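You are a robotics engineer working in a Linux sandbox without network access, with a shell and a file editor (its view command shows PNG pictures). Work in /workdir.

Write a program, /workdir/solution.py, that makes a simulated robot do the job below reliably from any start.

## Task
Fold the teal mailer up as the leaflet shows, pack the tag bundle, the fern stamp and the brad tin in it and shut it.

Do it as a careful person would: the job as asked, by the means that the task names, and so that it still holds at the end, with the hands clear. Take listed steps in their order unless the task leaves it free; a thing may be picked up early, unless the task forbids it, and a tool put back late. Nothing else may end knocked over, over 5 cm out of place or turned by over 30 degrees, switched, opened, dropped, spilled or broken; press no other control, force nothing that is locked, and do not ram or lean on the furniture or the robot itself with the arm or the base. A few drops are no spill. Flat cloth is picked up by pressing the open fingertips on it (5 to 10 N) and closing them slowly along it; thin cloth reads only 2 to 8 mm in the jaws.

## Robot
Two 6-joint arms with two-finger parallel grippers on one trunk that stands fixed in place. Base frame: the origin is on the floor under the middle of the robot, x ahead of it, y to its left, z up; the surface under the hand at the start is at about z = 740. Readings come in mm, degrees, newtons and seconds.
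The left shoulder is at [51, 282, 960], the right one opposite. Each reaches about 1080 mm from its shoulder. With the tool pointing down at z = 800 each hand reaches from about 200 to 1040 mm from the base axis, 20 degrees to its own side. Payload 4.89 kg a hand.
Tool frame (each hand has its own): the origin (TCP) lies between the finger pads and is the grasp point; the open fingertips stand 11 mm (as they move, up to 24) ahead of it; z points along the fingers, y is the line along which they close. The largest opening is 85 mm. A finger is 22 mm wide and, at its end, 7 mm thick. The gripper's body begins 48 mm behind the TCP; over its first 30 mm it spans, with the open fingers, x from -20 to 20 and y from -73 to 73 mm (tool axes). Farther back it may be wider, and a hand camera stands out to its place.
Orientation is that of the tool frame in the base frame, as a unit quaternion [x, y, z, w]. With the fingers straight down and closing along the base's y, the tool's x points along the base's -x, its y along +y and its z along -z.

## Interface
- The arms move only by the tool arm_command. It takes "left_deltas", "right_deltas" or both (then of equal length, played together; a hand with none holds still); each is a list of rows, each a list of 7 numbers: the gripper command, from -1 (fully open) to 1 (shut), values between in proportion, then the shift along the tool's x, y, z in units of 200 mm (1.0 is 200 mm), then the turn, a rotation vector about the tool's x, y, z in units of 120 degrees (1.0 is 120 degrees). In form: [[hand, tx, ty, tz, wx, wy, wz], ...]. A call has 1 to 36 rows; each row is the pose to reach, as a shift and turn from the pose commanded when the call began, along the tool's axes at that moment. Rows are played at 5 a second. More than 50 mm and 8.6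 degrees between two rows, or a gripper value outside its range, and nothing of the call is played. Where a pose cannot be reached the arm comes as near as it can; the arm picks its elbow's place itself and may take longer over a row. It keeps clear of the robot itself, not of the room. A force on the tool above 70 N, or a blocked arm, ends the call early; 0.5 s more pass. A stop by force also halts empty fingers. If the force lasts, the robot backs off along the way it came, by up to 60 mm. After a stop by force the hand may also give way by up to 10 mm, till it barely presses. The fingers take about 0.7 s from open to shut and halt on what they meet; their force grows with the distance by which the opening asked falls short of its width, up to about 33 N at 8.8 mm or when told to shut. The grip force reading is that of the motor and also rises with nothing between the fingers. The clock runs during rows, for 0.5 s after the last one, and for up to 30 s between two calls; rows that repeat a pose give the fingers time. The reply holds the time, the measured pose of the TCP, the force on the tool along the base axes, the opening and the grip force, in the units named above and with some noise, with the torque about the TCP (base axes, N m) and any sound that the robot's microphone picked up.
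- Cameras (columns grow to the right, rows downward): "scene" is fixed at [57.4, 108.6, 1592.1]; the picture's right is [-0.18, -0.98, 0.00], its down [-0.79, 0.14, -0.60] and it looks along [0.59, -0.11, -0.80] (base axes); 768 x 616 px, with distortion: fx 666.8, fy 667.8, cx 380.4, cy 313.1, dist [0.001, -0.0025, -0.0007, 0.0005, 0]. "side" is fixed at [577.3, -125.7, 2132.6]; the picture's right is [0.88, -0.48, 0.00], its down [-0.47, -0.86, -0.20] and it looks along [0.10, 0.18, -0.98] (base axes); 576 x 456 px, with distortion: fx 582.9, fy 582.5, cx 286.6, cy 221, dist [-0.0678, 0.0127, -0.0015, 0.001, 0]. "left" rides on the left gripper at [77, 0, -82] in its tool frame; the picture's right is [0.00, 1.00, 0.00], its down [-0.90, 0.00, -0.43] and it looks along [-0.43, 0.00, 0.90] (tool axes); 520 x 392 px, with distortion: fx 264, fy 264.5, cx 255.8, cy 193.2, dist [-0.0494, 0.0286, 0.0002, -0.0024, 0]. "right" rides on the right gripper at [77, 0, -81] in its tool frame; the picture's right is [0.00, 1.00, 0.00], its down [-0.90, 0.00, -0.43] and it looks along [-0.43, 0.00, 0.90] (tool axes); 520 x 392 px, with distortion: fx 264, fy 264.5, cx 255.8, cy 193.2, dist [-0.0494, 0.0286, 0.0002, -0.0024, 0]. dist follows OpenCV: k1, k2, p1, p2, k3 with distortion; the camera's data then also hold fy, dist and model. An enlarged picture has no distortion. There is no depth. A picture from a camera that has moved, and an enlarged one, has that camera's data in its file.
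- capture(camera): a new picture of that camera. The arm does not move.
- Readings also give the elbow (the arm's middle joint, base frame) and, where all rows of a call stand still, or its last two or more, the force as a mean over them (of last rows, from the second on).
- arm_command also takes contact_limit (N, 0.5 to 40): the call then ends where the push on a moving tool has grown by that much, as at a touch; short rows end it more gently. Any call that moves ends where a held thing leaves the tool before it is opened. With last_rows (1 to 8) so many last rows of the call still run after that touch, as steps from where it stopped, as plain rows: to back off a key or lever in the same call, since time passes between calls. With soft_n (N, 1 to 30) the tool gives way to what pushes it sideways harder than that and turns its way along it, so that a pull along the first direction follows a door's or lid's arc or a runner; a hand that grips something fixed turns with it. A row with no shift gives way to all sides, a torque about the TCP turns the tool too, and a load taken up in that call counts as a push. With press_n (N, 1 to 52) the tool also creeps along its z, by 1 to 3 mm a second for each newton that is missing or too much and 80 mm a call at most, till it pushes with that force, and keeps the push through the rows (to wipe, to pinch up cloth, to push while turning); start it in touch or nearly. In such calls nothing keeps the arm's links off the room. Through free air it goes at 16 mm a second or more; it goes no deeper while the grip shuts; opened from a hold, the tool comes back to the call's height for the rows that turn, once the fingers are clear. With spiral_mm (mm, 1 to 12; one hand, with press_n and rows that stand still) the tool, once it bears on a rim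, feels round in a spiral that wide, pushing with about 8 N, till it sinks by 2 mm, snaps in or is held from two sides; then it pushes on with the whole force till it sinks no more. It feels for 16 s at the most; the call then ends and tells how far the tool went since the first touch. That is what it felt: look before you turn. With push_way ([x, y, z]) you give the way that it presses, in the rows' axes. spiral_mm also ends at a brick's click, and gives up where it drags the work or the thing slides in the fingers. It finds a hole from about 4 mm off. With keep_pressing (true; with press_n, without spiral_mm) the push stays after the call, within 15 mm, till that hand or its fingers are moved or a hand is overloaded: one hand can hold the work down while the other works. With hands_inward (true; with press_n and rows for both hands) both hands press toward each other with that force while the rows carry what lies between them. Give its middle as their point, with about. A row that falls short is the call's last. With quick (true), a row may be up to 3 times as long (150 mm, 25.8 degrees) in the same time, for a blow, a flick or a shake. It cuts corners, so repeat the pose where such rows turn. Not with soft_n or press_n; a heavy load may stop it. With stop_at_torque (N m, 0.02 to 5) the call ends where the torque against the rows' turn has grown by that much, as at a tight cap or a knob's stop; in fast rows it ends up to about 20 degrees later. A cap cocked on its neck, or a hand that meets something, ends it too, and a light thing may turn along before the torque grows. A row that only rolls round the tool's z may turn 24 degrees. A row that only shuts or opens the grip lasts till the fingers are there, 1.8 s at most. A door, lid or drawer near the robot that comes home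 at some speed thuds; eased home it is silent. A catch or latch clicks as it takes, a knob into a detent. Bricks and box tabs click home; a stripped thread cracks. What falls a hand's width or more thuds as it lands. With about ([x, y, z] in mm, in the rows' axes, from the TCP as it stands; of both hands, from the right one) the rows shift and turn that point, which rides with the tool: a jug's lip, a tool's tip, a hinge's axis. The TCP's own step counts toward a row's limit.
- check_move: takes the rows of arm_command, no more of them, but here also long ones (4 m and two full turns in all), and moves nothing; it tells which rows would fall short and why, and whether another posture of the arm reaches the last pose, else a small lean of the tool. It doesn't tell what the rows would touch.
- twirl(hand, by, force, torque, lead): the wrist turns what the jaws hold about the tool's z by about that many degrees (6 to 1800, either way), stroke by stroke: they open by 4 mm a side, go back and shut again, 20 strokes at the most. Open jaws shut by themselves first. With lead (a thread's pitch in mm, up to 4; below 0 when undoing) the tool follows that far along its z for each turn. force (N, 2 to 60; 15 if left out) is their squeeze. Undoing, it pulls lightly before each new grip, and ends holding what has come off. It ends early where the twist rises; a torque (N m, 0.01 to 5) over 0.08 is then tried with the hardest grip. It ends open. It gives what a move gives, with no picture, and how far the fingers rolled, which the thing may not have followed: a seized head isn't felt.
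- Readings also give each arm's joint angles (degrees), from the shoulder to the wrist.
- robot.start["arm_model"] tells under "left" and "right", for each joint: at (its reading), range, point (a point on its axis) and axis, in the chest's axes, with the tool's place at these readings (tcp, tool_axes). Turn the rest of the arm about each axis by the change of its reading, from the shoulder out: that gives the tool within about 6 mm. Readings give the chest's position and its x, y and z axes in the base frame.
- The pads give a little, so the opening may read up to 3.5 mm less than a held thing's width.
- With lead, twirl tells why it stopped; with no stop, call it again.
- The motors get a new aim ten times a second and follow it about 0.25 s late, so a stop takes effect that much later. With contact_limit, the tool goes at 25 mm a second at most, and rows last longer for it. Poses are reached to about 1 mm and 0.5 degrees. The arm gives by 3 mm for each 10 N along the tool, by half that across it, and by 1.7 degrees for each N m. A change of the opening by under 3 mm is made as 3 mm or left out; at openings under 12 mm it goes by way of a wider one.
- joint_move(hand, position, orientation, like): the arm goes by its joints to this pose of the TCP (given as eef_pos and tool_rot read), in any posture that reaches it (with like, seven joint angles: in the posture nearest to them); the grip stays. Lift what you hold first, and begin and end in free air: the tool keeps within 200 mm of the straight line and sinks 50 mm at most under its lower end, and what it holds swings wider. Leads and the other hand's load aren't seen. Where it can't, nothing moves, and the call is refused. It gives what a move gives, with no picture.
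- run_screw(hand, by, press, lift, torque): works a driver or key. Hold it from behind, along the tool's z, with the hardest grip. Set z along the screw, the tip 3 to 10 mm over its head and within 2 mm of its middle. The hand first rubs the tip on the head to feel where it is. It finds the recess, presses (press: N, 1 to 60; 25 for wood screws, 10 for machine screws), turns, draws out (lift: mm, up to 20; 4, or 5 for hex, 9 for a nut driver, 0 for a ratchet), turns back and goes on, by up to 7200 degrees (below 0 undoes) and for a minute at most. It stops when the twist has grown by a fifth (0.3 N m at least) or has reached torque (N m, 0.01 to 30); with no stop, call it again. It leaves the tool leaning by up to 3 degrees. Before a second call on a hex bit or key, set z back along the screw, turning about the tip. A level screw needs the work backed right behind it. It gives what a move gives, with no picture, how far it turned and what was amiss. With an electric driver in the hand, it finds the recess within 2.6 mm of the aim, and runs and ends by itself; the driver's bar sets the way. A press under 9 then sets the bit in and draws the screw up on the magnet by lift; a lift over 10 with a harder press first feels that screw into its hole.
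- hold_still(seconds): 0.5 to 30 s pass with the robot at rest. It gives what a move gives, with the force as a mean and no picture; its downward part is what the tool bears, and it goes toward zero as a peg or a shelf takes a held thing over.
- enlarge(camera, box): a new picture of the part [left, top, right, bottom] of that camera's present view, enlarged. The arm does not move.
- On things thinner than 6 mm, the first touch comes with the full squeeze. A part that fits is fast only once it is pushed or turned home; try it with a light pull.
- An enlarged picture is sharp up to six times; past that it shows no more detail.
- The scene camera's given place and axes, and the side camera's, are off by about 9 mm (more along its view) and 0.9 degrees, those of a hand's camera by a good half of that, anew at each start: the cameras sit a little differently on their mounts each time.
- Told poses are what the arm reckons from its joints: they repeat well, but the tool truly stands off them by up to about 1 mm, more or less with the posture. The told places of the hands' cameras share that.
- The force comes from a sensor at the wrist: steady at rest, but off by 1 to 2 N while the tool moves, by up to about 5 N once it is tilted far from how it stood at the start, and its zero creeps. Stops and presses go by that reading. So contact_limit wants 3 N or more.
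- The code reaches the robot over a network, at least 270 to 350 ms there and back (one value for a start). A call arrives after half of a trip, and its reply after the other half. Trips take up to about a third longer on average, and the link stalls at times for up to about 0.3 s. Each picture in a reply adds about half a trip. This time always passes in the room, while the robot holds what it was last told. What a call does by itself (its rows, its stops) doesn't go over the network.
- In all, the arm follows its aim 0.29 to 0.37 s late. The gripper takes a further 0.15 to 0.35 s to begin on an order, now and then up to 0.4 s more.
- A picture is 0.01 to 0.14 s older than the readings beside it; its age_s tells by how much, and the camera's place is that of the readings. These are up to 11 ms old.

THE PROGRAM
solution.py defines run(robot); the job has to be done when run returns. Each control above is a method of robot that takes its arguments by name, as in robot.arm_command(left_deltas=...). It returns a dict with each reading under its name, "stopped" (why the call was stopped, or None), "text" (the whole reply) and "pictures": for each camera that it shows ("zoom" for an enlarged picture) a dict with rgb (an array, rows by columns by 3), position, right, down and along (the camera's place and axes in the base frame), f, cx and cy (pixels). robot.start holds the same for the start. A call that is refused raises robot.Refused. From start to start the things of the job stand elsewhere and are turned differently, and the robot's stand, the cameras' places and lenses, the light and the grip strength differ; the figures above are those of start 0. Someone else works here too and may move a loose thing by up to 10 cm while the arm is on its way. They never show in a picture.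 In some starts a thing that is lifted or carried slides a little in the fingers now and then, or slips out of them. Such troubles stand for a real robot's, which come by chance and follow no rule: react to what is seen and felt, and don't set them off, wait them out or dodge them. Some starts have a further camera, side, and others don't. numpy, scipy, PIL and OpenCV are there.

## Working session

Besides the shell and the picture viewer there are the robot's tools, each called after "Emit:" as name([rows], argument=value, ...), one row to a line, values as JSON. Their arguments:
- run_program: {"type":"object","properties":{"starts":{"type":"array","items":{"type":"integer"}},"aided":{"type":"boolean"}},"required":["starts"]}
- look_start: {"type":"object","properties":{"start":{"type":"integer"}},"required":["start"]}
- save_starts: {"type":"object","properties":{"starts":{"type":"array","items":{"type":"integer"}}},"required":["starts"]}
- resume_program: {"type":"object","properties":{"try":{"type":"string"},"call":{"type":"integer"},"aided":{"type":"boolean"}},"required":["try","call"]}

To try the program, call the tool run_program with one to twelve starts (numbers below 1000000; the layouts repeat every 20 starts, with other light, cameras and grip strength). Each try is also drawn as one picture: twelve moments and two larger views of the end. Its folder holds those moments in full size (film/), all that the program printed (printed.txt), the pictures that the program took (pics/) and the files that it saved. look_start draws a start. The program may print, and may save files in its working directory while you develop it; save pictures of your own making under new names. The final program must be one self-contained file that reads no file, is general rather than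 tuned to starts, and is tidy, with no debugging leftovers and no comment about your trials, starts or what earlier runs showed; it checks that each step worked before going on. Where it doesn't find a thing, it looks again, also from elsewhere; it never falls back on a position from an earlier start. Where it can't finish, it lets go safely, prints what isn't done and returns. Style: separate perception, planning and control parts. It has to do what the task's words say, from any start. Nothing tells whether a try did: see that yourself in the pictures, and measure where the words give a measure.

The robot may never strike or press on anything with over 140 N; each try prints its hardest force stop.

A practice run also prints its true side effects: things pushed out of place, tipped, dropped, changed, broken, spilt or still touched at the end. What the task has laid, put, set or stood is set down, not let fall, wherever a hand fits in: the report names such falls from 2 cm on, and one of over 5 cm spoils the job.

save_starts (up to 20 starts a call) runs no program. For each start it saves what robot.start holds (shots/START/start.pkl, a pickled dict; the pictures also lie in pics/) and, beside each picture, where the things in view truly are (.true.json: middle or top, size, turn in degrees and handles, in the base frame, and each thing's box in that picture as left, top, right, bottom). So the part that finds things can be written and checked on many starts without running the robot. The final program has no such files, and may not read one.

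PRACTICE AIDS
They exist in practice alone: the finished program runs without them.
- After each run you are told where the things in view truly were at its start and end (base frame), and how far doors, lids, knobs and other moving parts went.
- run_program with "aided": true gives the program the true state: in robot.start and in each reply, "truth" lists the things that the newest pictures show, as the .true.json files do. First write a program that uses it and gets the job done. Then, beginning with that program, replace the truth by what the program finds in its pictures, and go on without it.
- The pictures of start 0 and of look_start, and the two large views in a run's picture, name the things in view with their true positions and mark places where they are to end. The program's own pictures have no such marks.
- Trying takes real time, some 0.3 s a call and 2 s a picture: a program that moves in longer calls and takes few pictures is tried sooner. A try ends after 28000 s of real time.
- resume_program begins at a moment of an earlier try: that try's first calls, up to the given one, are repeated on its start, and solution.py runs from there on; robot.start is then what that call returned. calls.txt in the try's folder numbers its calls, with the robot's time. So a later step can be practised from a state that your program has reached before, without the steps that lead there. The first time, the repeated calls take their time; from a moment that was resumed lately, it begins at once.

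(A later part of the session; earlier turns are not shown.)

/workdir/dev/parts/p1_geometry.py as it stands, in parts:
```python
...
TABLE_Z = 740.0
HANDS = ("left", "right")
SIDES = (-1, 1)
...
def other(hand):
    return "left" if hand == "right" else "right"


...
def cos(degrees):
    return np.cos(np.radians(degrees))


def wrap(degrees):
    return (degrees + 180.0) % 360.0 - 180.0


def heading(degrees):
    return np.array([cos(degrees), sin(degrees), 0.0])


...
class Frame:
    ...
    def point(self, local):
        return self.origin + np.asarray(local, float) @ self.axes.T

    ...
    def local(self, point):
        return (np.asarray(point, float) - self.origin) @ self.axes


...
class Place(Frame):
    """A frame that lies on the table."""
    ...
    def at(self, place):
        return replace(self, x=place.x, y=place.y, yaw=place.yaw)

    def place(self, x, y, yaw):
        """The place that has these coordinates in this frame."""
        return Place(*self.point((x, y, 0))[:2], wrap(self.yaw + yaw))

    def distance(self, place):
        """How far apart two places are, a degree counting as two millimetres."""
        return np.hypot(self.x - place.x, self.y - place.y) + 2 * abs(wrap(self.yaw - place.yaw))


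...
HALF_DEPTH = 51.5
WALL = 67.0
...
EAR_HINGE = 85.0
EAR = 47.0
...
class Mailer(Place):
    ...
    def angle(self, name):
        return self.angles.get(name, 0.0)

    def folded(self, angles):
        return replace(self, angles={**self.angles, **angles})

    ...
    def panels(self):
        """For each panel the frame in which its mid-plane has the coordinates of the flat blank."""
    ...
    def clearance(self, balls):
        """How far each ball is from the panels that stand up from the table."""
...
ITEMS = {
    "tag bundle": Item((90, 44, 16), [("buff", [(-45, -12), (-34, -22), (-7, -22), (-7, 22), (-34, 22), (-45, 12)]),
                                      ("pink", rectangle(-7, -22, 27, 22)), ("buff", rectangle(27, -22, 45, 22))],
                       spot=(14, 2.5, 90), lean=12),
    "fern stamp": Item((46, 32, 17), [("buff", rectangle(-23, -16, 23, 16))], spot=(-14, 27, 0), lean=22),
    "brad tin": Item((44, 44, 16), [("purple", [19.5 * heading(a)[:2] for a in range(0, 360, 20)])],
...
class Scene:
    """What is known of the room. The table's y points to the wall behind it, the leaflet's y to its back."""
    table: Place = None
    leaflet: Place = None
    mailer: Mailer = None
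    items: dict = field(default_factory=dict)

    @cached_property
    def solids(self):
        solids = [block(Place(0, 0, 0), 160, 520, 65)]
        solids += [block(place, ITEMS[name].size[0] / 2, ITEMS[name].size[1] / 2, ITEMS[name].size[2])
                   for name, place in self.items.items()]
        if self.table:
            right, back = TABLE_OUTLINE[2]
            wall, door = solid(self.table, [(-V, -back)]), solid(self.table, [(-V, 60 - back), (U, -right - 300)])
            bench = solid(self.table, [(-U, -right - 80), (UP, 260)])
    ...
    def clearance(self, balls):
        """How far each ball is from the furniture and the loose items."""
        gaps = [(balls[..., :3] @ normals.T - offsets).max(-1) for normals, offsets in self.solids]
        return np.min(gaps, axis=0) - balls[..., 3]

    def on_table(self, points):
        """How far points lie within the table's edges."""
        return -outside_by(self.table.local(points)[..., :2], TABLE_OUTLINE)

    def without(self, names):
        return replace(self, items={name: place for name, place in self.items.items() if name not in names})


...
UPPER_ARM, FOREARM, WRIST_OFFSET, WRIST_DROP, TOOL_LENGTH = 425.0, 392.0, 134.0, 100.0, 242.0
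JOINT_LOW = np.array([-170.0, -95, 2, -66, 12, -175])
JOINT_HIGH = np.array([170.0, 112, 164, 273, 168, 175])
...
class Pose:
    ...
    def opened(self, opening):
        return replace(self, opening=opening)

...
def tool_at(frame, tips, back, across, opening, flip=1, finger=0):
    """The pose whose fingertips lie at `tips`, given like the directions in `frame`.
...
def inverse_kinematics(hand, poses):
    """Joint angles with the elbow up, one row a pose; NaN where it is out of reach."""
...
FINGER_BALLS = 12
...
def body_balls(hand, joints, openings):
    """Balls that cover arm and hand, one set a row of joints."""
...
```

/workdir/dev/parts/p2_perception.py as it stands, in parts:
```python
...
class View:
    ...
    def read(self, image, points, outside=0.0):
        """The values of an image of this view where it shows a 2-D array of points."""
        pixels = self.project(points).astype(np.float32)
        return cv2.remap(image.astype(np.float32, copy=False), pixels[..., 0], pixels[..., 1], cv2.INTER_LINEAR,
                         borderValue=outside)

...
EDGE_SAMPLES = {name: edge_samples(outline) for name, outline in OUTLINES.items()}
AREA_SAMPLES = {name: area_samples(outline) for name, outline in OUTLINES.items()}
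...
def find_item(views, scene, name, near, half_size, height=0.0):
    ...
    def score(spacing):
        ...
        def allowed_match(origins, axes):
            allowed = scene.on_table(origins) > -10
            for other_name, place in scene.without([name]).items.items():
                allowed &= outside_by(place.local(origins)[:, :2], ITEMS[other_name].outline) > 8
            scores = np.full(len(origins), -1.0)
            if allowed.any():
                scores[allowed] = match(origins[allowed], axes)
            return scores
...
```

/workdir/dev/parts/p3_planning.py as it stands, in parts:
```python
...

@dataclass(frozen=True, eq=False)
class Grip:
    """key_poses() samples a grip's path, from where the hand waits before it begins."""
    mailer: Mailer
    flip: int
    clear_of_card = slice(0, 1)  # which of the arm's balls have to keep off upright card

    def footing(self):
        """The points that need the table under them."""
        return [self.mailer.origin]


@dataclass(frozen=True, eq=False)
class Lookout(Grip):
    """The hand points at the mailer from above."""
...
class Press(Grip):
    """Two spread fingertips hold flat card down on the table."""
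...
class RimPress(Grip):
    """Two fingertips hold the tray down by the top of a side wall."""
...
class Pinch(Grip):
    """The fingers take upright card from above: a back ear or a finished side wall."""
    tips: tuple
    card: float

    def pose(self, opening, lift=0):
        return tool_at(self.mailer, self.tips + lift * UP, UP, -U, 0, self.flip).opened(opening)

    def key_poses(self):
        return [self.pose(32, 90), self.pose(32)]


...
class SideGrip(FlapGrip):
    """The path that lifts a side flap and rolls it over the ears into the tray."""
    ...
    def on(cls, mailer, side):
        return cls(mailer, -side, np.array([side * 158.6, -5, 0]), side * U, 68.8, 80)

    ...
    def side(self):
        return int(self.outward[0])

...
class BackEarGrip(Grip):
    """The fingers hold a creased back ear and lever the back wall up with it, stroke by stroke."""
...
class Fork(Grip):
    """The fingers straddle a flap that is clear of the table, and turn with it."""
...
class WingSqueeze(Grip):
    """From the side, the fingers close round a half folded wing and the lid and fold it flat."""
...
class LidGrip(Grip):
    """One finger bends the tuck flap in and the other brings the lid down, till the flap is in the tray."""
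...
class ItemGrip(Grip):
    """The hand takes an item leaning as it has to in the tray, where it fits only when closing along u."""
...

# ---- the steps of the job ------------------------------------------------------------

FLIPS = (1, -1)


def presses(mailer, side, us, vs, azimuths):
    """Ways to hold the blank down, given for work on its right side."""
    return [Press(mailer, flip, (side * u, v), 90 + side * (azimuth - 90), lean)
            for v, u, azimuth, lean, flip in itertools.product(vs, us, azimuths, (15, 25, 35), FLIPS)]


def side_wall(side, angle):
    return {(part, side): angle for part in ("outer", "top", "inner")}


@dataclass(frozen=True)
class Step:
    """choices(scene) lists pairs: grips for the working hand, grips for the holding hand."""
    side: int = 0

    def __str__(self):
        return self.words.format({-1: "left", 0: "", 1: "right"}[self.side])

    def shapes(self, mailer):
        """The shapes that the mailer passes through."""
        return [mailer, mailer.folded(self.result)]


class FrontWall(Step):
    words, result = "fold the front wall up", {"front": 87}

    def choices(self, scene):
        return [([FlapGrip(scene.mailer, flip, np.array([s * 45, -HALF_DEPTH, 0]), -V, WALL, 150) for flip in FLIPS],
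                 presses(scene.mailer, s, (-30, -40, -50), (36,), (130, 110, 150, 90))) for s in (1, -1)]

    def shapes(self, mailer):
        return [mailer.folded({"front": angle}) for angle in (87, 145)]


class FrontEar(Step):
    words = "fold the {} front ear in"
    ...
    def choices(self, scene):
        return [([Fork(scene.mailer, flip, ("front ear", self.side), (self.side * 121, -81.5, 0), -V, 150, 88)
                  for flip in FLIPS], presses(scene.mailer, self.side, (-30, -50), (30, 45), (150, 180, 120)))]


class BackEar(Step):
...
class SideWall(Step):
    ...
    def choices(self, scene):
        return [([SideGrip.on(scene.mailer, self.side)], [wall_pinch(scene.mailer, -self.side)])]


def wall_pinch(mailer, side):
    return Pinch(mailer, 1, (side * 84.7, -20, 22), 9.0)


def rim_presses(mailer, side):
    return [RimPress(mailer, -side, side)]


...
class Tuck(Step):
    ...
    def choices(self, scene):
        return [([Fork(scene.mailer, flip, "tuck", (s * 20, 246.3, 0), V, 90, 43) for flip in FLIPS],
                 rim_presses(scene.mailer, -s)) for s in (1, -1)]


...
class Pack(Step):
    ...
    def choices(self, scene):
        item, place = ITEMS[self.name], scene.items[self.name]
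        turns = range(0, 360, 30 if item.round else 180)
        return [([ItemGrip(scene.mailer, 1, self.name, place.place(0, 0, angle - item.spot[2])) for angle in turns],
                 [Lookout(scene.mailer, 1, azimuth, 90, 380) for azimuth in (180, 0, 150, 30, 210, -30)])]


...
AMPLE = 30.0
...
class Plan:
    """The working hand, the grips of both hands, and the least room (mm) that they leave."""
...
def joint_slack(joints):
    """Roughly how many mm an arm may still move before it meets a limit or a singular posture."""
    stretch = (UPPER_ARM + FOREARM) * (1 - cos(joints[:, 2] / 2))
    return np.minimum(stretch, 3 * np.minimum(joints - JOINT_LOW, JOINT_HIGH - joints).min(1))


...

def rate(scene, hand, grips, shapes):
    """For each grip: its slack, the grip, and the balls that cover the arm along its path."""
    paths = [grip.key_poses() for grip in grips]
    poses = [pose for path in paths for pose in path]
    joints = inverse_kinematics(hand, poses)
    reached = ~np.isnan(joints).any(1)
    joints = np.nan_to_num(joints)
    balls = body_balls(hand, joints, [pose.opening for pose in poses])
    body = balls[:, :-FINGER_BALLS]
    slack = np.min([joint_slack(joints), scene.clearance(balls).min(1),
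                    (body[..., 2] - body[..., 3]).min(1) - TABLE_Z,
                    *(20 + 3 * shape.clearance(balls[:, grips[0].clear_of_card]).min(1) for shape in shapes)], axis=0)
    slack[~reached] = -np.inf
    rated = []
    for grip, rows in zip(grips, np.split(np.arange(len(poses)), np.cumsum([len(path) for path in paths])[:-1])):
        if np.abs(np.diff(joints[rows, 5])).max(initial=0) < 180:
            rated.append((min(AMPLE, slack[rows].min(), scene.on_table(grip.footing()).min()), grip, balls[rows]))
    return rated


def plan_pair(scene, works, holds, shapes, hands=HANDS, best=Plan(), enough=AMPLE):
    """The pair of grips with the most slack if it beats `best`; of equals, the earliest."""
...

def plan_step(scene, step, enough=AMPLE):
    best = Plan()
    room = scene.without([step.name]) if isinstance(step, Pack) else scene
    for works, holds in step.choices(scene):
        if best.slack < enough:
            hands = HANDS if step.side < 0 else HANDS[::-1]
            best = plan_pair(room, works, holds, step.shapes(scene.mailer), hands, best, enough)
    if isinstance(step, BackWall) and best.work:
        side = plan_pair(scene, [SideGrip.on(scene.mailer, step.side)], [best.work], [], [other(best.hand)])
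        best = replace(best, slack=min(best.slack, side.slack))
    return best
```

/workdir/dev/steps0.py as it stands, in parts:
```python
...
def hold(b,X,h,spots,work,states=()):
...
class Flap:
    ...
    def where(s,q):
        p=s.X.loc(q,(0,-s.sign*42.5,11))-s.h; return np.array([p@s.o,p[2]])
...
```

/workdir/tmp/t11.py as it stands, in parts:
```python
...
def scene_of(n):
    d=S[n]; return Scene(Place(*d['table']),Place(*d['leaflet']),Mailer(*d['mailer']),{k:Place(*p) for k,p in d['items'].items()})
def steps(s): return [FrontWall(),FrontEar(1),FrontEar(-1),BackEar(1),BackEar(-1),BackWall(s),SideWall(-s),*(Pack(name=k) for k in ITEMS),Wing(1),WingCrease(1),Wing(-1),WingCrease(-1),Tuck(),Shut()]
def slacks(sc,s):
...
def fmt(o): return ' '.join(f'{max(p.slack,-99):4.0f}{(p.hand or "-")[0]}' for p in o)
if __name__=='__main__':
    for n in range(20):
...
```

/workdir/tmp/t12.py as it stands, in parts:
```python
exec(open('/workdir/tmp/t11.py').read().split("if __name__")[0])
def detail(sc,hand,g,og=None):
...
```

```bash
cd /workdir; python3 - <<'E'
s=open('dev/parts/p3_planning.py').read()
s=s.replace('''    """The fingers take upright card from above: a back ear or a finished side wall."""
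    tips: tuple
    card: float

    def pose(self, opening, lift=0):
        return tool_at(self.mailer, self.tips + lift * UP, UP, -U, 0, self.flip).opened(opening)
''','''    """The fingers take upright card from above."""
    tips: tuple
    across: np.ndarray

    def pose(self, opening, lift=0):
        return tool_at(self.mailer, self.tips + lift * UP, UP, self.across, 0, self.flip).opened(opening)
''')
s=s.replace('''        return [([SideGrip.on(scene.mailer, self.side)], [wall_pinch(scene.mailer, -self.side)])]


def wall_pinch(mailer, side):
    return Pinch(mailer, 1, (side * 84.7, -20, 22), 9.0)


def rim_presses(mailer, side):
    return [RimPress(mailer, -side, side)]
''','''        return [([SideGrip.on(scene.mailer, self.side)], [Pinch(scene.mailer, 1, (-self.side * 84.7, -20, 22), -U)])]


def rim_presses(mailer, side):
    return [RimPress(mailer, -side, side)]
''')
s=s.replace('''        return [([Fork(scene.mailer, flip, "tuck", (s * 20, 246.3, 0), V, 90, 43) for flip in FLIPS],
                 rim_presses(scene.mailer, -s)) for s in (1, -1)]''','''        return [([Fork(scene.mailer, flip, "tuck", (s * 20, 246.3, 0), heading(90 - s * slant), 90, 43)
                  for slant in (0, 30) for flip in FLIPS], rim_presses(scene.mailer, -s)) for s in (1, -1)]''')
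a=s.index("def rate(scene"); 
s=s[:a]+'''def room_slack(scene, balls):
    """For each set of an arm's balls, how far it is from the room; the fingers may touch the table."""
    body = balls[:, :-FINGER_BALLS]
    beside = np.maximum(-scene.on_table(body[..., :3]), 0) if scene.table else 0
    over_table = np.hypot(beside, np.maximum(body[..., 2] - TABLE_Z, 0)) - body[..., 3]
    return np.minimum(scene.clearance(balls).min(1), over_table.min(1))


'''+s[a:]
s=s.replace('''    body = balls[:, :-FINGER_BALLS]
    slack = np.min([joint_slack(joints), scene.clearance(balls).min(1),
                    (body[..., 2] - body[..., 3]).min(1) - TABLE_Z,
''','''    slack = np.min([joint_slack(joints), room_slack(scene, balls),
''')
s=s.replace("def plan_step(scene, step, enough=AMPLE):\n    best = Plan()","def plan_step(scene, step, best=Plan(), enough=AMPLE):")
s=s.rstrip()+'''


def least_slack(scene, steps, floor=-np.inf):
    """The slack of the tightest of some steps, done in turn; it gives up once that is down to `floor`."""
    stages = []
    for step in steps:
        stages.append((scene, step))
        scene = replace(scene, mailer=scene.mailer.folded(step.result))
        scene = scene.without([step.name]) if isinstance(step, Pack) else scene
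    least = AMPLE
    for scene, step in reversed(stages):
        least = min(least, plan_step(scene, step, Plan(floor), least).slack)
        if least <= floor:
            break
    return least


def card_points(mailer):
    """Points all over the card, in the mailer's frame."""
    return mailer.local(np.vstack([frame.point(np.vstack([AREA_SAMPLES[name], EDGE_SAMPLES[name][0][::3]]))
                                   for name, frame in mailer.panels.items()]))


def spread(points, places):
    """Points of the mailer's frame as they lie for each of some places."""
    return np.array([place.point(points) for place in places])


def card_slack(scene, points, places):
    """For each place, how far the card would be from the furniture and the loose items."""
    return scene.clearance(np.pad(spread(points, places), ((0, 0), (0, 0), (0, 1)))).min(1)


def plan_shift(scene, goal):
    """A pinch on upright card by which one hand can slide the mailer to a place."""
    mailer = scene.mailer
    places = [Place(mailer.x + share * (goal.x - mailer.x), mailer.y + share * (goal.y - mailer.y),
                    mailer.yaw + share * wrap(goal.yaw - mailer.yaw)) for share in np.linspace(0, 1, 9)]
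    gaps = card_slack(scene, card_points(mailer), places)
    if gaps.min() < min(gaps[0] - 2, 6):
        return Plan()
    spots = [((s * EAR_HINGE, 80, 18), U) for s in SIDES
             if mailer.angle(("back ear", s)) > 70 and mailer.angle("back") < 15]
    spots += [((s * 35, -HALF_DEPTH, 38), V) for s in SIDES if mailer.angle("front") > 70]
    slides = [Slide(mailer, flip, tips, across, places) for tips, across in spots for flip in FLIPS]
    return plan_pair(scene, slides, standbys(mailer.at(places[4])), [mailer]) if slides else Plan()


def better_place(scene, steps, floor):
    """A plan to slide the mailer to where the steps have more slack than `floor`, or None."""
    mailer = scene.mailer
    footing = mailer.local(np.vstack([works[0].footing() for step in steps for works, _ in step.choices(scene)]))
    places = [scene.table.place(x, y, yaw) for x in range(-300, 301, 15) for y in range(-165, 166, 15)
              for yaw in range(-48, 73, 8)]
    bounds = scene.on_table(spread(footing, places)).min(1)
    places = [place for place, bound in zip(places, bounds) if bound > max(floor, 8)]
    if not places:
        return None
    bounds = np.minimum(bounds[bounds > max(floor, 8)],
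                        card_slack(scene, np.vstack([card_points(mailer)[::2], footing]), places) + 5)
    found = None
    for k in np.argsort([mailer.distance(place) for place in places]):
        if bounds[k] > floor + 2:
            slack = min(bounds[k], least_slack(replace(scene, mailer=mailer.at(places[k])), steps, floor + 2))
            if slack > floor + 2 and (shift := plan_shift(scene, places[k])).slack > 8:
                floor, found = slack, shift
                if floor >= AMPLE - 8:
                    break
    return found, floor


'''
s=s.replace('''@dataclass(frozen=True, eq=False)
class FlapGrip''','''@dataclass(frozen=True, eq=False)
class Slide(Pinch):
    """A pinch that takes the mailer through some places."""
    places: list

    def along(self, opening):
        return [replace(self, mailer=self.mailer.at(place)).pose(opening) for place in self.places]

    def key_poses(self):
        return [self.pose(32, 90), *self.along(32)[::2]]


@dataclass(frozen=True, eq=False)
class FlapGrip''')
s=s.replace("                 [Lookout(scene.mailer, 1, azimuth, 90, 380) for azimuth in (180, 0, 150, 30, 210, -30)])]","                 standbys(scene.mailer))]")
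s=s.replace('''def side_wall(side, angle):''','''def standbys(mailer):
    """Places for a hand that has nothing to hold."""
    return [Lookout(mailer, flip, azimuth, 90, distance) for distance in (380, 520)
            for azimuth in (180, 0, 150, 30, 210, -30) for flip in FLIPS]


def side_wall(side, angle):''')
open('dev/parts/p3_planning.py','w').write(s)
E
cat > tmp/t13.py <<'E'
exec(open('/workdir/tmp/t11.py').read().split("if __name__")[0])
for n in map(int,sys.argv[1:]):
    sc=scene_of(n); t=time.time()
    first=max(SIDES,key=lambda s:plan_step(sc,BackEar(s)).slack)
    sc=replace(sc,mailer=sc.mailer.folded(BackEar(first).result))
    A=[st for st in steps(1)[:7] if st!=BackEar(first)]
    now=least_slack(sc,A); r=better_place(sc,A,now)
    if r and r[0]: sc=replace(sc,mailer=sc.mailer.at(r[0].work.places[-1]))
    print(n,'first',first,'now',round(max(now,-99)),'->',r and round(r[1]),sc.table.local(sc.mailer.origin)[:2]+(435,265),round(wrap(sc.mailer.yaw-sc.table.yaw)),r and r[0] and r[0].hand,round(time.time()-t),'s',end=' | ')
    for st in A: sc=replace(sc,mailer=sc.mailer.folded(st.result))
    B=steps(1)[7:]; t=time.time(); now=least_slack(sc,B); r=better_place(sc,B,now) if now<20 else None
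    if r and r[0]: sc=replace(sc,mailer=sc.mailer.at(r[0].work.places[-1]))
    print('tray',round(max(now,-99)),'->',r and round(r[1]),sc.table.local(sc.mailer.origin)[:2]+(435,265),round(wrap(sc.mailer.yaw-sc.table.yaw)),round(time.time()-t),'s',flush=True)
E
export OMP_NUM_THREADS=1; (timeout 550 python3 tmp/t13.py 0 1 2 3 4 5 6 7 8 9 > tmp/a.txt 2>&1 &) ; timeout 550 python3 tmp/t13.py 10 11 12 13 14 15 16 17 18 19 > tmp/b.txt 2>&1; sleep 15; cat tmp/a.txt tmp/b.txt
```

```text
0 first -1 now -42 -> 12 [225. 175.] -32 left 21 s | tray 30 -> None [225. 175.] -32 0 s
1 first -1 now -11 -> 9 [255. 235.] -8 left 3 s | tray 7 -> 26 [255. 190.] -8 4 s
2 first -1 now -12 -> 18 [255. 160.] -16 left 3 s | tray 17 -> 17 [255. 160.] -16 175 s
3 first -1 now 11 -> 24 [270. 175.] 8 left 2 s | tray 25 -> None [270. 175.] 8 0 s
4 first -1 now -38 -> 13 [255. 190.] -8 left 8 s | tray 6 -> 21 [270. 175.] 32 139 s
5 first -1 now -99 -> -87 [285. 235.] 64 left 71 s | tray -99 -> 24 [285. 175.] 0 75 s
6 first -1 now -52 -> 17 [255. 160.] -24 left 2 s | tray 28 -> None [255. 160.] -24 0 s
7 first -1 now -6 -> 21 [255. 175.] 24 left 3 s | tray 23 -> None [255. 175.] 24 0 s
8 first -1 now -15 -> 10 [255. 145.] 0 left 4 s | tray -99 -> 28 [255. 145.] -8 3 s
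9 first -1 now -99 -> 20 [285. 190.] 0 left 3 s | tray 12 -> 25 [285. 175.] 0 2 s
10 first -1 now -13 -> 18 [255. 160.] -16 left 13 s | tray 14 -> 14 [255. 160.] -16 217 s
11 first -1 now -27 -> 12 [315. 205.] 8 left 4 s | tray -99 -> 13 [315. 205.] 0 181 s
12 first -1 now -24 -> 11 [255. 190.] -8 left 3 s | tray 26 -> None [255. 190.] -8 0 s
13 first -1 now -1 -> 14 [255. 160.] -8 left 3 s | tray 30 -> None [255. 160.] -8 0 s
14 first 1 now -32 -> 13 [225. 160.] -32 left 4 s | tray 29 -> None [225. 160.] -32 0 s
```

```bash
cd /workdir; pkill -f t13.py; python3 - <<'E'
s=open('dev/parts/p1_geometry.py').read()
s=s.replace('''    """What is known of the room. The table's y points to the wall behind it, the leaflet's y to its back."""''','''    """What is known of the room. The table's y points to the wall behind it, the leaflet's y to its back.

    `items` holds the places of the things that lie on the table, `packed` the names of those in the tray.
    """''')
s=s.replace("    items: dict = field(default_factory=dict)\n","    items: dict = field(default_factory=dict)\n    packed: frozenset = frozenset()\n")
s=s.replace('''    def without(self, names):
        return replace(self, items={name: place for name, place in self.items.items() if name not in names})
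''','''    def without(self, item):
        return replace(self, items={name: place for name, place in self.items.items() if name != item})
''')
open('dev/parts/p1_geometry.py','w').write(s)
s=open('dev/parts/p2_perception.py').read()
s=s.replace("scene.without([name])","scene.without(name)")
open('dev/parts/p2_perception.py','w').write(s)

s=open('dev/parts/p3_planning.py').read()
a=s.index("# ---- the steps of the job")
s=s[:a]+'''# ---- the steps of the job ------------------------------------------------------------

FLIPS = (1, -1)


def presses(mailer, side, us, vs, azimuths):
    """Ways to hold the blank down, given for work on its right side."""
    return [Press(mailer, flip, (side * u, v), 90 + side * (azimuth - 90), lean)
            for v, u, azimuth, lean, flip in itertools.product(vs, us, azimuths, (20, 35), FLIPS)]


def rim_presses(mailer, side):
    return [RimPress(mailer, -side, side)]


def standbys(mailer):
    """Places for a hand that has nothing to hold."""
    return [Lookout(mailer, flip, azimuth, 90, distance) for distance in (380, 520)
            for azimuth in (180, 0, 150, 30, 210, -30) for flip in FLIPS]


def side_wall(side):
    return {(part, side): 90 for part in ("outer", "top", "inner")}


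@dataclass(frozen=True)
class Step:
    """`result` holds the angles that a step leaves; it is done when they are no more than `leeway` short.

    works(scene) lists grips for the working hand, holds(mailer) grips for the other one.
    """
    side: int
    leeway = 15

    def __str__(self):
        return self.words.format("left" if self.side < 0 else "right")

    def done(self, scene):
        return all(scene.mailer.angle(name) > angle - self.leeway for name, angle in self.result.items())

    def after(self, scene):
        return replace(scene, mailer=scene.mailer.folded(self.result))

    def shapes(self, mailer):
        """The shapes of the mailer that the holding hand has to keep clear of."""
        return [mailer, mailer.folded(self.result)]


class FrontWall(Step):
    words, result = "fold the front wall up", {"front": 86}

    def works(self, scene):
        return [FlapGrip(scene.mailer, flip, np.array([self.side * 45, -HALF_DEPTH, 0]), -V, WALL, 150) for flip in FLIPS]

    def holds(self, mailer):
        return presses(mailer, self.side, (-35, -50), (36,), (130, 110, 150, 90))

    def shapes(self, mailer):
        return [mailer.folded({"front": angle}) for angle in (86, 145)]


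class FrontEar(Step):
    words = "fold the {} front ear in"
    result = property(lambda self: {("front ear", self.side): 87})

    def works(self, scene):
        return [Fork(scene.mailer, flip, ("front ear", self.side), (self.side * 121, -81.5, 0), -V, 150, 88)
                for flip in FLIPS]

    def holds(self, mailer):
        return presses(mailer, self.side, (-30, -50), (30, 45), (150, 180, 120))


class BackEar(Step):
    words = "crease the {} back ear"
    result = property(lambda self: {("back ear", self.side): 89})

    def works(self, scene):
        return [FlapGrip(scene.mailer, flip, np.array([self.side * EAR_HINGE, 80, 0]), self.side * U, EAR, 168)
                for flip in FLIPS]

    def holds(self, mailer):
        return presses(mailer, self.side, (-30, -50), (60, 45), (180, 150, 210, 120))


class BackWall(Step):
    """The back wall springs back, so one hand keeps it up till the other has locked it with a side wall."""
    words = "raise the back wall and roll a side wall in"
    result = property(lambda self: {"back": 90, **side_wall(self.side)})

    def done(self, scene):
        return any(SideWall(side).done(scene) for side in SIDES)

    def works(self, scene):
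        return [BackEarGrip(scene.mailer, 1, -self.side)]

    def holds(self, mailer):
        return [Press(mailer, flip, (self.side * 135, 0), 90 - 90 * self.side, lean) for lean in (20, 10) for flip in FLIPS]

    def shapes(self, mailer):
        return [mailer.folded({"back": angle}) for angle in (50, 88)]


class SideWall(Step):
    words = "roll the {} side wall in"
    result = property(lambda self: side_wall(self.side))

    def works(self, scene):
        return [SideGrip.on(scene.mailer, self.side)]

    def holds(self, mailer):
        return [Pinch(mailer, 1, (-self.side * 84.7, -20, 22), -U)]


@dataclass(frozen=True)
class Pack(Step):
    name: str
    result = {}

    def __str__(self):
        return f"pack the {self.name}"

    def done(self, scene):
        return self.name in scene.packed

    def after(self, scene):
        return replace(scene.without(self.name), packed=scene.packed | {self.name})

    def works(self, scene):
        item, place = ITEMS[self.name], scene.items[self.name]
        return [ItemGrip(scene.mailer, 1, self.name, place.place(0, 0, angle - item.spot[2]))
                for angle in range(0, 360, 30 if item.round else 180)]

    def holds(self, mailer):
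        return standbys(mailer)


class LidStep(Step):
    def holds(self, mailer):
        return rim_presses(mailer, -self.side)


class Wing(LidStep):
    words = "bend the {} wing in"
    result = property(lambda self: {("wing", self.side): 54})

    def works(self, scene):
        return [Fork(scene.mailer, self.side, ("wing", self.side), (self.side * 117, 168.5, 0), V, 105, 54, 40)]


class WingCrease(LidStep):
    words, leeway = "crease the {} wing", 8
    result = property(lambda self: {("wing", self.side): 93})

    def works(self, scene):
        return [WingSqueeze(scene.mailer, flip, self.side) for flip in FLIPS]


class Tuck(LidStep):
    words, result = "bend the tuck flap", {"tuck": 35}

    def works(self, scene):
        return [Fork(scene.mailer, flip, "tuck", (self.side * 20, 246.3, 0), heading(90 - self.side * slant), 90, 43)
                for slant in (0, 30) for flip in FLIPS]


class Shut(LidStep):
    words, result, leeway = "shut the lid", {"lid": 91, "tuck": 88}, 5

    def works(self, scene):
        return [LidGrip(scene.mailer, flip, self.side * 15) for flip in FLIPS]


def on_both_sides(*kinds):
    return [kind(side) for kind in kinds for side in (1, -1)]


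STAGES = [on_both_sides(FrontWall), on_both_sides(FrontEar, BackEar), on_both_sides(BackWall), on_both_sides(SideWall),
          *([Pack(1, name)] for name in ITEMS),
          on_both_sides(Wing), on_both_sides(WingCrease), on_both_sides(Tuck), on_both_sides(Shut)]


def due_stages(scene):
    """The steps that are not done, by stages; within a stage any of them may come first."""
    stages = [[step for step in stage if not step.done(scene)] for stage in STAGES]
    return [stage for stage in stages if stage]


# ---- choosing hands, grips, places and routes ----------------------------------------

AMPLE, GOOD, BARE = 30.0, 18.0, 3.0


@dataclass(frozen=True)
class Plan:
    """The working hand, the grips of both hands, and the least room (mm) that they leave."""
    slack: float = -99.0
    hand: str = None
    work: Grip = None
    hold: Grip = None
    step: Step = None


def joint_slack(joints):
    """Roughly how many mm an arm may still move before it meets a limit or a singular posture."""
    stretch = (UPPER_ARM + FOREARM) * (1 - cos(joints[:, 2] / 2))
    return np.minimum(stretch, 3 * np.minimum(joints - JOINT_LOW, JOINT_HIGH - joints).min(1))


def room_slack(scene, balls):
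    """For each set of an arm's balls, how far it is from the room; the fingers may touch the table."""
    body = balls[:, :-FINGER_BALLS]
    beside = np.maximum(-scene.on_table(body[..., :3]), 0) if scene.table else 0
    over_table = np.hypot(beside, np.maximum(body[..., 2] - TABLE_Z, 0)) - body[..., 3]
    return np.minimum(scene.clearance(balls).min(1), over_table.min(1))


def gap_between(balls, others):
    balls, others = balls.reshape(-1, 4), others.reshape(-1, 4)
    return (cdist(balls[:, :3], others[:, :3]) - balls[:, 3:] - others[:, 3]).min()


def rate(scene, hand, grips, shapes, floor):
    """The grips with more slack than `floor`: the slack, the grip, and the balls that cover the arm on its path."""
    footings = [min(AMPLE, scene.on_table(grip.footing()).min()) for grip in grips]
    if max(footings) <= floor:
        return []
    paths = [grip.key_poses() for grip in grips]
    poses = [pose for path in paths for pose in path]
    joints = inverse_kinematics(hand, poses)
    reached = ~np.isnan(joints).any(1)
    joints = np.nan_to_num(joints)
    balls = body_balls(hand, joints, [pose.opening for pose in poses])
    slacks = np.min([np.where(reached, joint_slack(joints), -np.inf), room_slack(scene, balls),
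                     *(20 + 3 * shape.clearance(balls[:, grips[0].clear_of_card]).min(1) for shape in shapes)], axis=0)
    spans = np.split(np.arange(len(poses)), np.cumsum([len(path) for path in paths])[:-1])
    return [(slack, grip, balls[rows]) for grip, footing, rows in zip(grips, footings, spans)
            if (slack := min(footing, slacks[rows].min())) > floor
            and np.abs(np.diff(joints[rows, 5])).max(initial=0) < 180]


def plan_pair(scene, works, holds, shapes, hands=HANDS, floor=-99.0, enough=AMPLE):
    """The pair of grips with the most slack, if that is above `floor`; of near equals, the earliest."""
    best = Plan()
    for hand in hands:
        rated_works = rate(scene, hand, works, shapes, floor)
        rated_holds = rate(scene, other(hand), holds, shapes, floor) if rated_works else []
        for (hold_slack, hold, hold_balls), (work_slack, work, work_balls) in itertools.product(rated_holds, rated_works):
            if min(work_slack, hold_slack) > floor:
                slack = min(work_slack, hold_slack, gap_between(work_balls, hold_balls))
                if slack > floor:
                    best, floor = Plan(slack, hand, work, hold), slack + 1
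                if best.slack >= enough:
                    return best
    return best


def plan_step(scene, steps, floor=-99.0, enough=AMPLE):
    """The best plan for one of some steps."""
    best = Plan()
    for step in steps:
        mailer = scene.mailer
        plan = plan_pair(scene.without(step.name) if isinstance(step, Pack) else scene, step.works(scene),
                         step.holds(mailer), step.shapes(mailer), HANDS[::-step.side], max(floor, best.slack), enough)
        if isinstance(step, BackWall) and plan.work:
            rolling = rate(scene, other(plan.hand), [SideGrip.on(mailer, step.side)], [], floor)
            plan = replace(plan, slack=min(plan.slack, rolling[0][0])) if rolling else Plan()
        if plan.slack > best.slack:
            best = replace(plan, step=step)
        if best.slack >= enough:
            break
    return best


def worth_of_place(scene):
    """How many steps can be done well, one after another, where the mailer lies; the last counts in part."""
    count = 0
    while stages := due_stages(scene):
        plan = plan_step(scene, stages[0], GOOD if count else 0.0, GOOD)
        if plan.slack < GOOD:
            return count + max(plan.slack, 0.0) / GOOD
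        scene, count = plan.step.after(scene), count + 1
    return count


def card_slack(scene, places):
    """For each place, how far the card would be from the furniture and the loose items."""
    mailer = scene.mailer
    points = mailer.local(np.vstack([frame.point(np.vstack([AREA_SAMPLES[name], EDGE_SAMPLES[name][0][::3]]))
                                     for name, frame in mailer.panels.items()]))
    return np.array([scene.clearance(np.pad(place.point(points), ((0, 0), (0, 1)))).min() for place in places])


def handles(mailer):
    """Where upright card can be pinched: the fingertips' place and the line that they close along."""
    ears = [((s * EAR_HINGE, 80, 18), U) for s in SIDES if mailer.angle(("back ear", s)) > 70 and mailer.angle("back") < 15]
    return ears + [((s * 35, -HALF_DEPTH, 38), V) for s in SIDES if mailer.angle("front") > 70]


def plan_slide(scene, goal):
    """A pinch by which one hand can slide the mailer to a place."""
    mailer = scene.mailer
    places = [Place(mailer.x + share * (goal.x - mailer.x), mailer.y + share * (goal.y - mailer.y),
                    mailer.yaw + share * wrap(goal.yaw - mailer.yaw)) for share in np.linspace(0, 1, 9)]
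    gaps = card_slack(scene, places)
    if gaps.min() < min(gaps[0] - 2, 8):
        return Plan()
    slides = [Slide(mailer, flip, tips, across, places) for tips, across in handles(mailer) for flip in FLIPS]
    return plan_pair(scene, slides, standbys(mailer.at(places[4])), [mailer], floor=GOOD / 2)


def plan_better_place(scene, rng, tries=250):
    """A plan to slide the mailer to where more of the coming steps can be done well."""
    mailer, best, most = scene.mailer, Plan(), worth_of_place(scene) + 0.2
    places = [scene.table.place(*numbers) for numbers in rng.uniform((-300, -175, -50), (250, 150, 70), (12 * tries, 3))]
    places = [place for place, gap in zip(places, card_slack(scene, places)) if gap > 12]
    for place in places[:tries]:
        worth = worth_of_place(replace(scene, mailer=mailer.at(place))) * (1 - mailer.distance(place) / 2000)
        if worth > most and (plan := plan_slide(scene, place)).work:
            best, most = plan, worth
    return best


def plan_next(scene, rng):
    """The next step where the mailer lies; failing that, a slide to a better place or a handle for that."""
    plan = plan_step(scene, due_stages(scene)[0])
    if plan.slack >= GOOD:
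        return plan
    if not handles(scene.mailer):
        return max(plan, plan_step(scene, on_both_sides(BackEar)), key=lambda option: option.slack)
    slide = plan_better_place(scene, rng)
    return slide if slide.work else plan


'''
open('dev/parts/p3_planning.py','w').write(s)
E
cat > tmp/t13.py <<'E'
exec(open('/workdir/tmp/t11.py').read().split("def steps")[0])
for n in map(int,sys.argv[1:]):
    sc=scene_of(n); t=time.time(); rng=np.random.default_rng(0); o=[]
    for i in range(30):
        if not due_stages(sc): break
        p=plan_next(sc,rng)
        if p.slack<BARE: o.append('FAIL '+str(due_stages(sc)[0][0])+f' {p.slack:.0f}'); break
        if p.step is None:
            sc=replace(sc,mailer=sc.mailer.at(p.work.places[-1])); l=sc.table.local(sc.mailer.origin)
            o.append(f'[{l[0]+435:.0f},{l[1]+265:.0f},{wrap(sc.mailer.yaw-sc.table.yaw):.0f}]')
        else:
            sc=p.step.after(sc); o.append(''.join(c for c in type(p.step).__name__ if c.isupper())+('+' if p.step.side>0 else '-')+p.hand[0]+('' if p.slack>=GOOD else f'({p.slack:.0f})'))
    print(n,' '.join(o),round(time.time()-t),'s',flush=True)
E
export OMP_NUM_THREADS=1; (timeout 550 python3 tmp/t13.py 0 1 2 3 4 5 6 7 8 9 > tmp/a.txt 2>&1 &) ; timeout 550 python3 tmp/t13.py 10 11 12 13 14 15 16 17 18 19 > tmp/b.txt 2>&1; sleep 25; cat tmp/a.txt tmp/b.txt
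```

```text
0 FW+r FE+r FE-l BE-l [168,214,2] BE+r BW+l [247,132,-24] SW-l P+r P+r P+r W+r W-l WC+r WC-l T+r S+r 11 s
1 FW+r FE+r FE-l BE+r BE-l [236,227,-5] BW+l [322,194,-11] SW-l P+r P+r P+r W+r W-l WC+r WC-l T+r S+r 8 s
2 FW+r FE+r FE-r BE-r [259,119,-9] BE+r BW+l SW-l P+r P+r(17) P+r W+r W-l WC+r WC-l T+r S+r 11 s
3 FW+r FE-l BE-l FE+r [289,136,22] BE+r BW+l SW-l P+r P+r P+r W+r W-l WC+r WC-l T-l S-l 7 s
4 BE+r [203,202,16] FW-l FE+r FE-l BE-l BW+l [280,196,14] SW-l P+r P+r P+r W+r W-l WC+r WC-l [287,177,42] T+r S-l 25 s
5 FW+r FE+r FE-r BE-r [234,173,51] BE+l [240,223,54] BW-l [150,276,-33] SW+r P+r P+r P+r W+r W-l WC+r [142,202,-39] WC-l T+r S-l 16 s
6 FW-l FE+r FE-l BE+r BE-l BW+l [213,153,-48] SW-l P+r P+r P+r W+r W-l WC+r WC-l T+r S+r 5 s
7 BE+r [260,197,19] FW-l FE+r FE-l BE-l BW+l SW-l P+r P+r P+r W+r W-l WC+r WC-l T-l S+r 15 s
8 FW+r FE+r FE-l BE-l [196,146,-1] BE+r BW+l [271,154,-10] SW-l P+r P+r P+r W+r W-l WC+r WC-l T-l S-l 11 s
9 FW+r FE+r FE-r BE-l [267,178,-5] BE+r BW+l SW-l P+r P+r P+l W+r W-l WC+r WC-l T+r S-l 8 s
10 BE-l [237,154,-5] FW-l FE+r FE-l BE+r BW+l [247,132,-24] SW-l P+r P+r(14) P+r W+r W-l WC+r WC-l T+r S+r 21 s
11 FW+r FE+r FE-r BE-r BE+r BW+l [304,212,33] SW-l P+r(13) P+r P+r [297,166,-10] W+r W-l WC+r WC-l T+r S+r 10 s
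12 FW+r FE+r FE-l BE-l [259,168,-5] BE+r BW+l [299,175,-17] SW-l P+r P+r P+r W+r W-l WC+r WC-l T+r S-l 11 s
13 BE+r [260,147,19] FW+r FE+r FE-r BE-l BW+l [271,154,-10] SW-l P+r P+r P+r W+r W-l WC+r WC-l T+r S+r 19 s
14 FW+r FE+r FE-r BE+r BE-r BW+l [213,153,-48] SW-l P+r P+r P+r W+r W-l WC+r WC-l T+r S+r 3 s
15 FW+r FE-r BE+l BE-r FE+l [248,261,70] BW-l [243,93,70] SW+l P+r(18) P+r P+r W-r [229,121,-6] W+r WC+r WC-l T+r S+r 12 s
16 BE-l [237,154,-5] FW-l FE+r FE-l BE+r BW+l [271,154,-10] SW-l P+r P+r P+r W+r W-l WC+r WC-l T+r S+r 22 s
17 FW+r FE+r FE-l BE-l [177,187,-2] BE+r BW+l [231,142,-33] SW-l P+r P+r P+r W+r W-l WC+r WC-l T+r S+r 7 s
18 BE+r [210,152,13] FW+r FE+r FE-l BE-r BW+l [231,142,-33] SW-l P+r P+r P+r W+r W-l WC+r WC-l T+r S+r 19 s
19 FW+r FE+r FE-l BE-l [236,192,-1] BE+r BW+l [268,223,-13] SW-l P+r P+r(12) P+r W+r W-l WC+r WC-l [246,185,-10] T-l S-l 19 s
```

```bash
cd /workdir; grep -h "STOP" runs/*/log.txt | cut -c1-260 | sed 's/[0-9.-]\+/N/g' | sort | uniq -c | sort -rn | head; cat runs/028*/log.txt | cut -c1-260 | head -90; cat runs/033*/log.txt | cut -c1-250
```

```text
     22 STOP stopped in row N (right hand): the force on the tool changed by as much as was asked; the commanded pose now lies on the row's line, as far along as the tool got
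     14 STOP stopped in row N (right hand): the held thing left the tool; the commanded pose is now the measured one
     14 STOP stopped in row N (left hand): the held thing left the tool; the commanded pose is now the measured one
      2 STOP stopped in row N (left hand): the arm was blocked; the commanded pose is now the measured one
      2 STOP stopped in row N (left hand): the arm was blocked (forearm on something outside); the commanded pose is now the measured one
      1 STOP stopped in row N (left hand): the force on the tool passed its limit at N N (the readings are from after the stop); the commanded pose is now the measured one
      1 STOP stopped in row N (left hand): the force on the tool changed by as much as was asked; the commanded pose now lies on the row's line, as far along as the tool got
[73.7 -0.4] [2.4 6.5]
[176.  260.9]
anchor #2 t=447.1 L[-2.4  0.6 19.1] R[ 0.9 -0.3  1.4] box [0.1 0.1 2. ] -0 0 F=88 B=90 eLF=89 eRF=90 eLB=91 oL=1 oR=90 tR=88 iR=92
left off #4 t=455.2 L[ 1.   0.8 -0.5] R[0.2 0.2 1.8] box [-0.5 -0.6  2. ] -0 0 F=88 B=90 eLF=87 eRF=90 eLB=89 oR=90 tR=88 iR=92 wR=-1
zt=-0.7 in67.7[ 8.  12.8] 4:67.7[6.  2.2] 9:68.2[ 4.8 -1.1] 16:68.2[ 6.2 -0.5] 24:68.2[6.2 0.3] 33:68.2[7.9 2. ] 42:68.2[10.4  4.9]
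lifted #16 t=475.4 L[-10.4   1.2   5.9] R[ 7.1 -0.5  1.3] box [3.  0.2 2. ] -0 0 F=89 eLF=87 eRF=90 eLB=89 oR=90 tL=14 tR=88 iL=22 iR=92 wR=-1
 rest #17 t=477.1 L[0.4 0.2 4. ] R[-0.2 -0.4  1.7] box [-0.5 -0.6  2. ] -0 0 F=89 B=90 eRF=90 oR=90 tR=88 iL=6 iR=92 wR=-1
 raise #18 t=482.1 L[-0.2  0.8  1.9] R[0.5 0.7 1.4] box [0.1 0.1 2. ] -0 0 F=89 B=90 eRF=90 oR=90 tL=7 tR=88 iL=14 iR=92 wR=-1
 free #19 t=484.9 L[-0.1  0.1  1.7] R[ 0.  -0.4  2.3] box [-0.5 -0.6  2. ] -0 0 F=89 B=90 eRF=90 oL=34 oR=90 tL=1 tR=88 iL=7 iR=92 wR=-1
start #22 t=488.5 L[0.1 1.3 1.1] R[-0.3 -0.8  2.4] box [-0.5 -0.6  2. ] -0 0 F=89 B=90 eRF=90 oL=31 oR=90 tL=-1 tR=88 iL=6 iR=92 wR=-1
167,92,85 o=85.3 #23 t=491.8 L[-2.4  0.5  2.5] R[ 0.8 -0.   1.5] box [0.1 0.1 2. ] -0 0 F=89 B=90 eRF=90 oL=54 oR=90 tL=6 tR=88 iL=14 iR=92 wR=-1
132,108,85 o=85.3 #25 t=494.0 L[-0.2  0.4  0.1] R[ 0.5 -0.2  1.7] box [0.1 0.1 2. ] -0 0 F=89 B=90 eRF=90 oL=70 oR=90 tL=5 tR=88 iL=12 iR=92 wR=-1
92,108,85 o=85.3 #27 t=496.7 L[-0.7  1.2  0.5] R[ 0.9 -0.3  1.7] box [0.1 0.1 2. ] -0 0 F=89 eLF=90 eRF=90 oL=90 oR=90 tL=5 tR=88 iL=12 iR=92 wR=-1
69,100,85 o=85.3 #28 t=499.2 L[-2.5  1.5  1. ] R[ 2.4 -0.5  1.4] box [0.1 0.1 2. ] -0 0 eLF=90 eRF=90 eLB=90 eRB=90 oL=90 oR=90 tL=24 tR=88 iL=20 iR=92
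57,85,85 o=86.1 #29 t=501.0 L[-1.1  0.4  2.9] R[ 0.6 -0.7  1.5] box [-0.5 -0.6  2. ] -0 0 eLF=90 eRF=90 eLB=90 eRB=90 oL=90 oR=90 tL=52 tR=88 iL=21 iR=92
49,72,85 o=86.1 #31 t=502.6 L[-1.2  0.9  2.7] R[1.2 0.8 0.8] box [0.1 0.1 2. ] -0 0 eLF=90 eRF=90 eLB=90 eRB=90 oL=90 oR=90 tL=74 tR=88 iL=20 iR=92
45,58,85 o=85.6 #32 t=504.6 L[-0.4  1.   2.4] R[ 0.6 -0.2  1.4] box [0.1 0.1 2. ] -0 0 eLF=90 eRF=90 eLB=90 eRB=90 oL=90 oR=90 tL=97 tR=88 iL=17 iR=92
45,54,50 o=50.5 #34 t=506.4 L[-0.8  1.   1.2] R[-0.4  0.3  1.3] box [-0.5 -0.6  2. ] -0 0 eLF=90 eRF=90 eLB=90 eRB=90 oL=90 oR=90 tL=98 tR=88 iL=21 iR=92
47,44,46 o=46.4 #35 t=508.5 L[1.2 1.4 2.5] R[-0.8 -0.7  1.5] box [-0.5 -0.6  2. ] -0 0 F=89 eLF=90 eRF=90 eLB=90 eRB=90 oL=90 oR=90 tL=99 tR=88 iL=31 iR=92
55,30,38 o=38.9 #36 t=510.0 L[1.1 0.3 1.8] R[-1.2 -0.2  1.4] box [-0.5 -0.6  2. ] -0 0 F=89 eLF=90 eRF=90 eLB=90 eRB=90 oL=90 oR=90 tL=99 tR=88 iL=49 iR=92
62,16,31 o=31.3 #37 t=511.6 L[2.5 1.5 3. ] R[-2.  -0.8  1.4] box [-0.5 -0.6  2. ] -0 0 F=89 eLF=90 eRF=90 eLB=90 eRB=90 oL=90 oR=90 tL=99 tR=88 iL=62 iR=92
66,16,26 o=27.5 #38 t=513.0 L[3.  0.3 2.5] R[-3.8 -0.4  1.7] box [-1.3  0.1  2. ] -0 0 F=89 eLF=89 eRF=89 eLB=89 eRB=89 oL=89 oR=90 tL=94 tR=88 iL=68 iR=92
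83,16,0 o=9.2 #39 t=515.3 L[-1.9  3.3  4.6] R[ 1.7 -0.9  0.6] box [ 0.9 -0.5  2. ] -0 0 F=89 eLF=90 eRF=90 eLB=90 eRB=90 oL=90 oR=90 tL=70 tR=88 iL=110 iR=92
["left joints allow a turn about the tool's z of: [230.0, -120.0]"]
above #40 t=517.9 L[0.5 0.9 2.3] R[-0.5 -1.1  3.9] box [-0.5 -0.6  1. ] -0 0 eLF=89 eRF=90 eLB=90 eRB=90 oL=90 oR=90 tL=82 tR=88 iL=97 iR=92 heard: click
seat 69 #41 t=519.3 L[-1.2 -0.8 16.6] R[-0.3 -0.5  0.9] box [-0.5 -0.6  1. ] -0 0 eLF=90 eRF=90 eLB=90 eRB=90 oL=90 oR=90 tL=95 tR=88 iL=85 iR=92
seat 66 #42 t=520.6 L[-1.9  0.4 22.9] R[-0.1 -0.1  0.8] box [-0.5 -0.6  2. ] -0 0 eLF=90 eRF=90 eLB=90 eRB=90 oL=90 oR=90 tL=95 tR=88 iL=85 iR=92
free #43 t=521.8 L[0.2 1.6 0.6] R[-0.6 -0.2  1. ] box [-0.5 -0.6  1. ] -0 0 eLF=89 eRF=90 eLB=89 eRB=90 oL=90 oR=90 tL=95 tR=88 iL=85 iR=92
end #49 t=536.7 L[-0.2  1.2 -0.4] R[-0.3 -0.2  0.9] box [-0.5 -0.6  1. ] -0 0 F=89 B=90 eLF=89 eLB=90 oL=90 tL=95 iL=85
```

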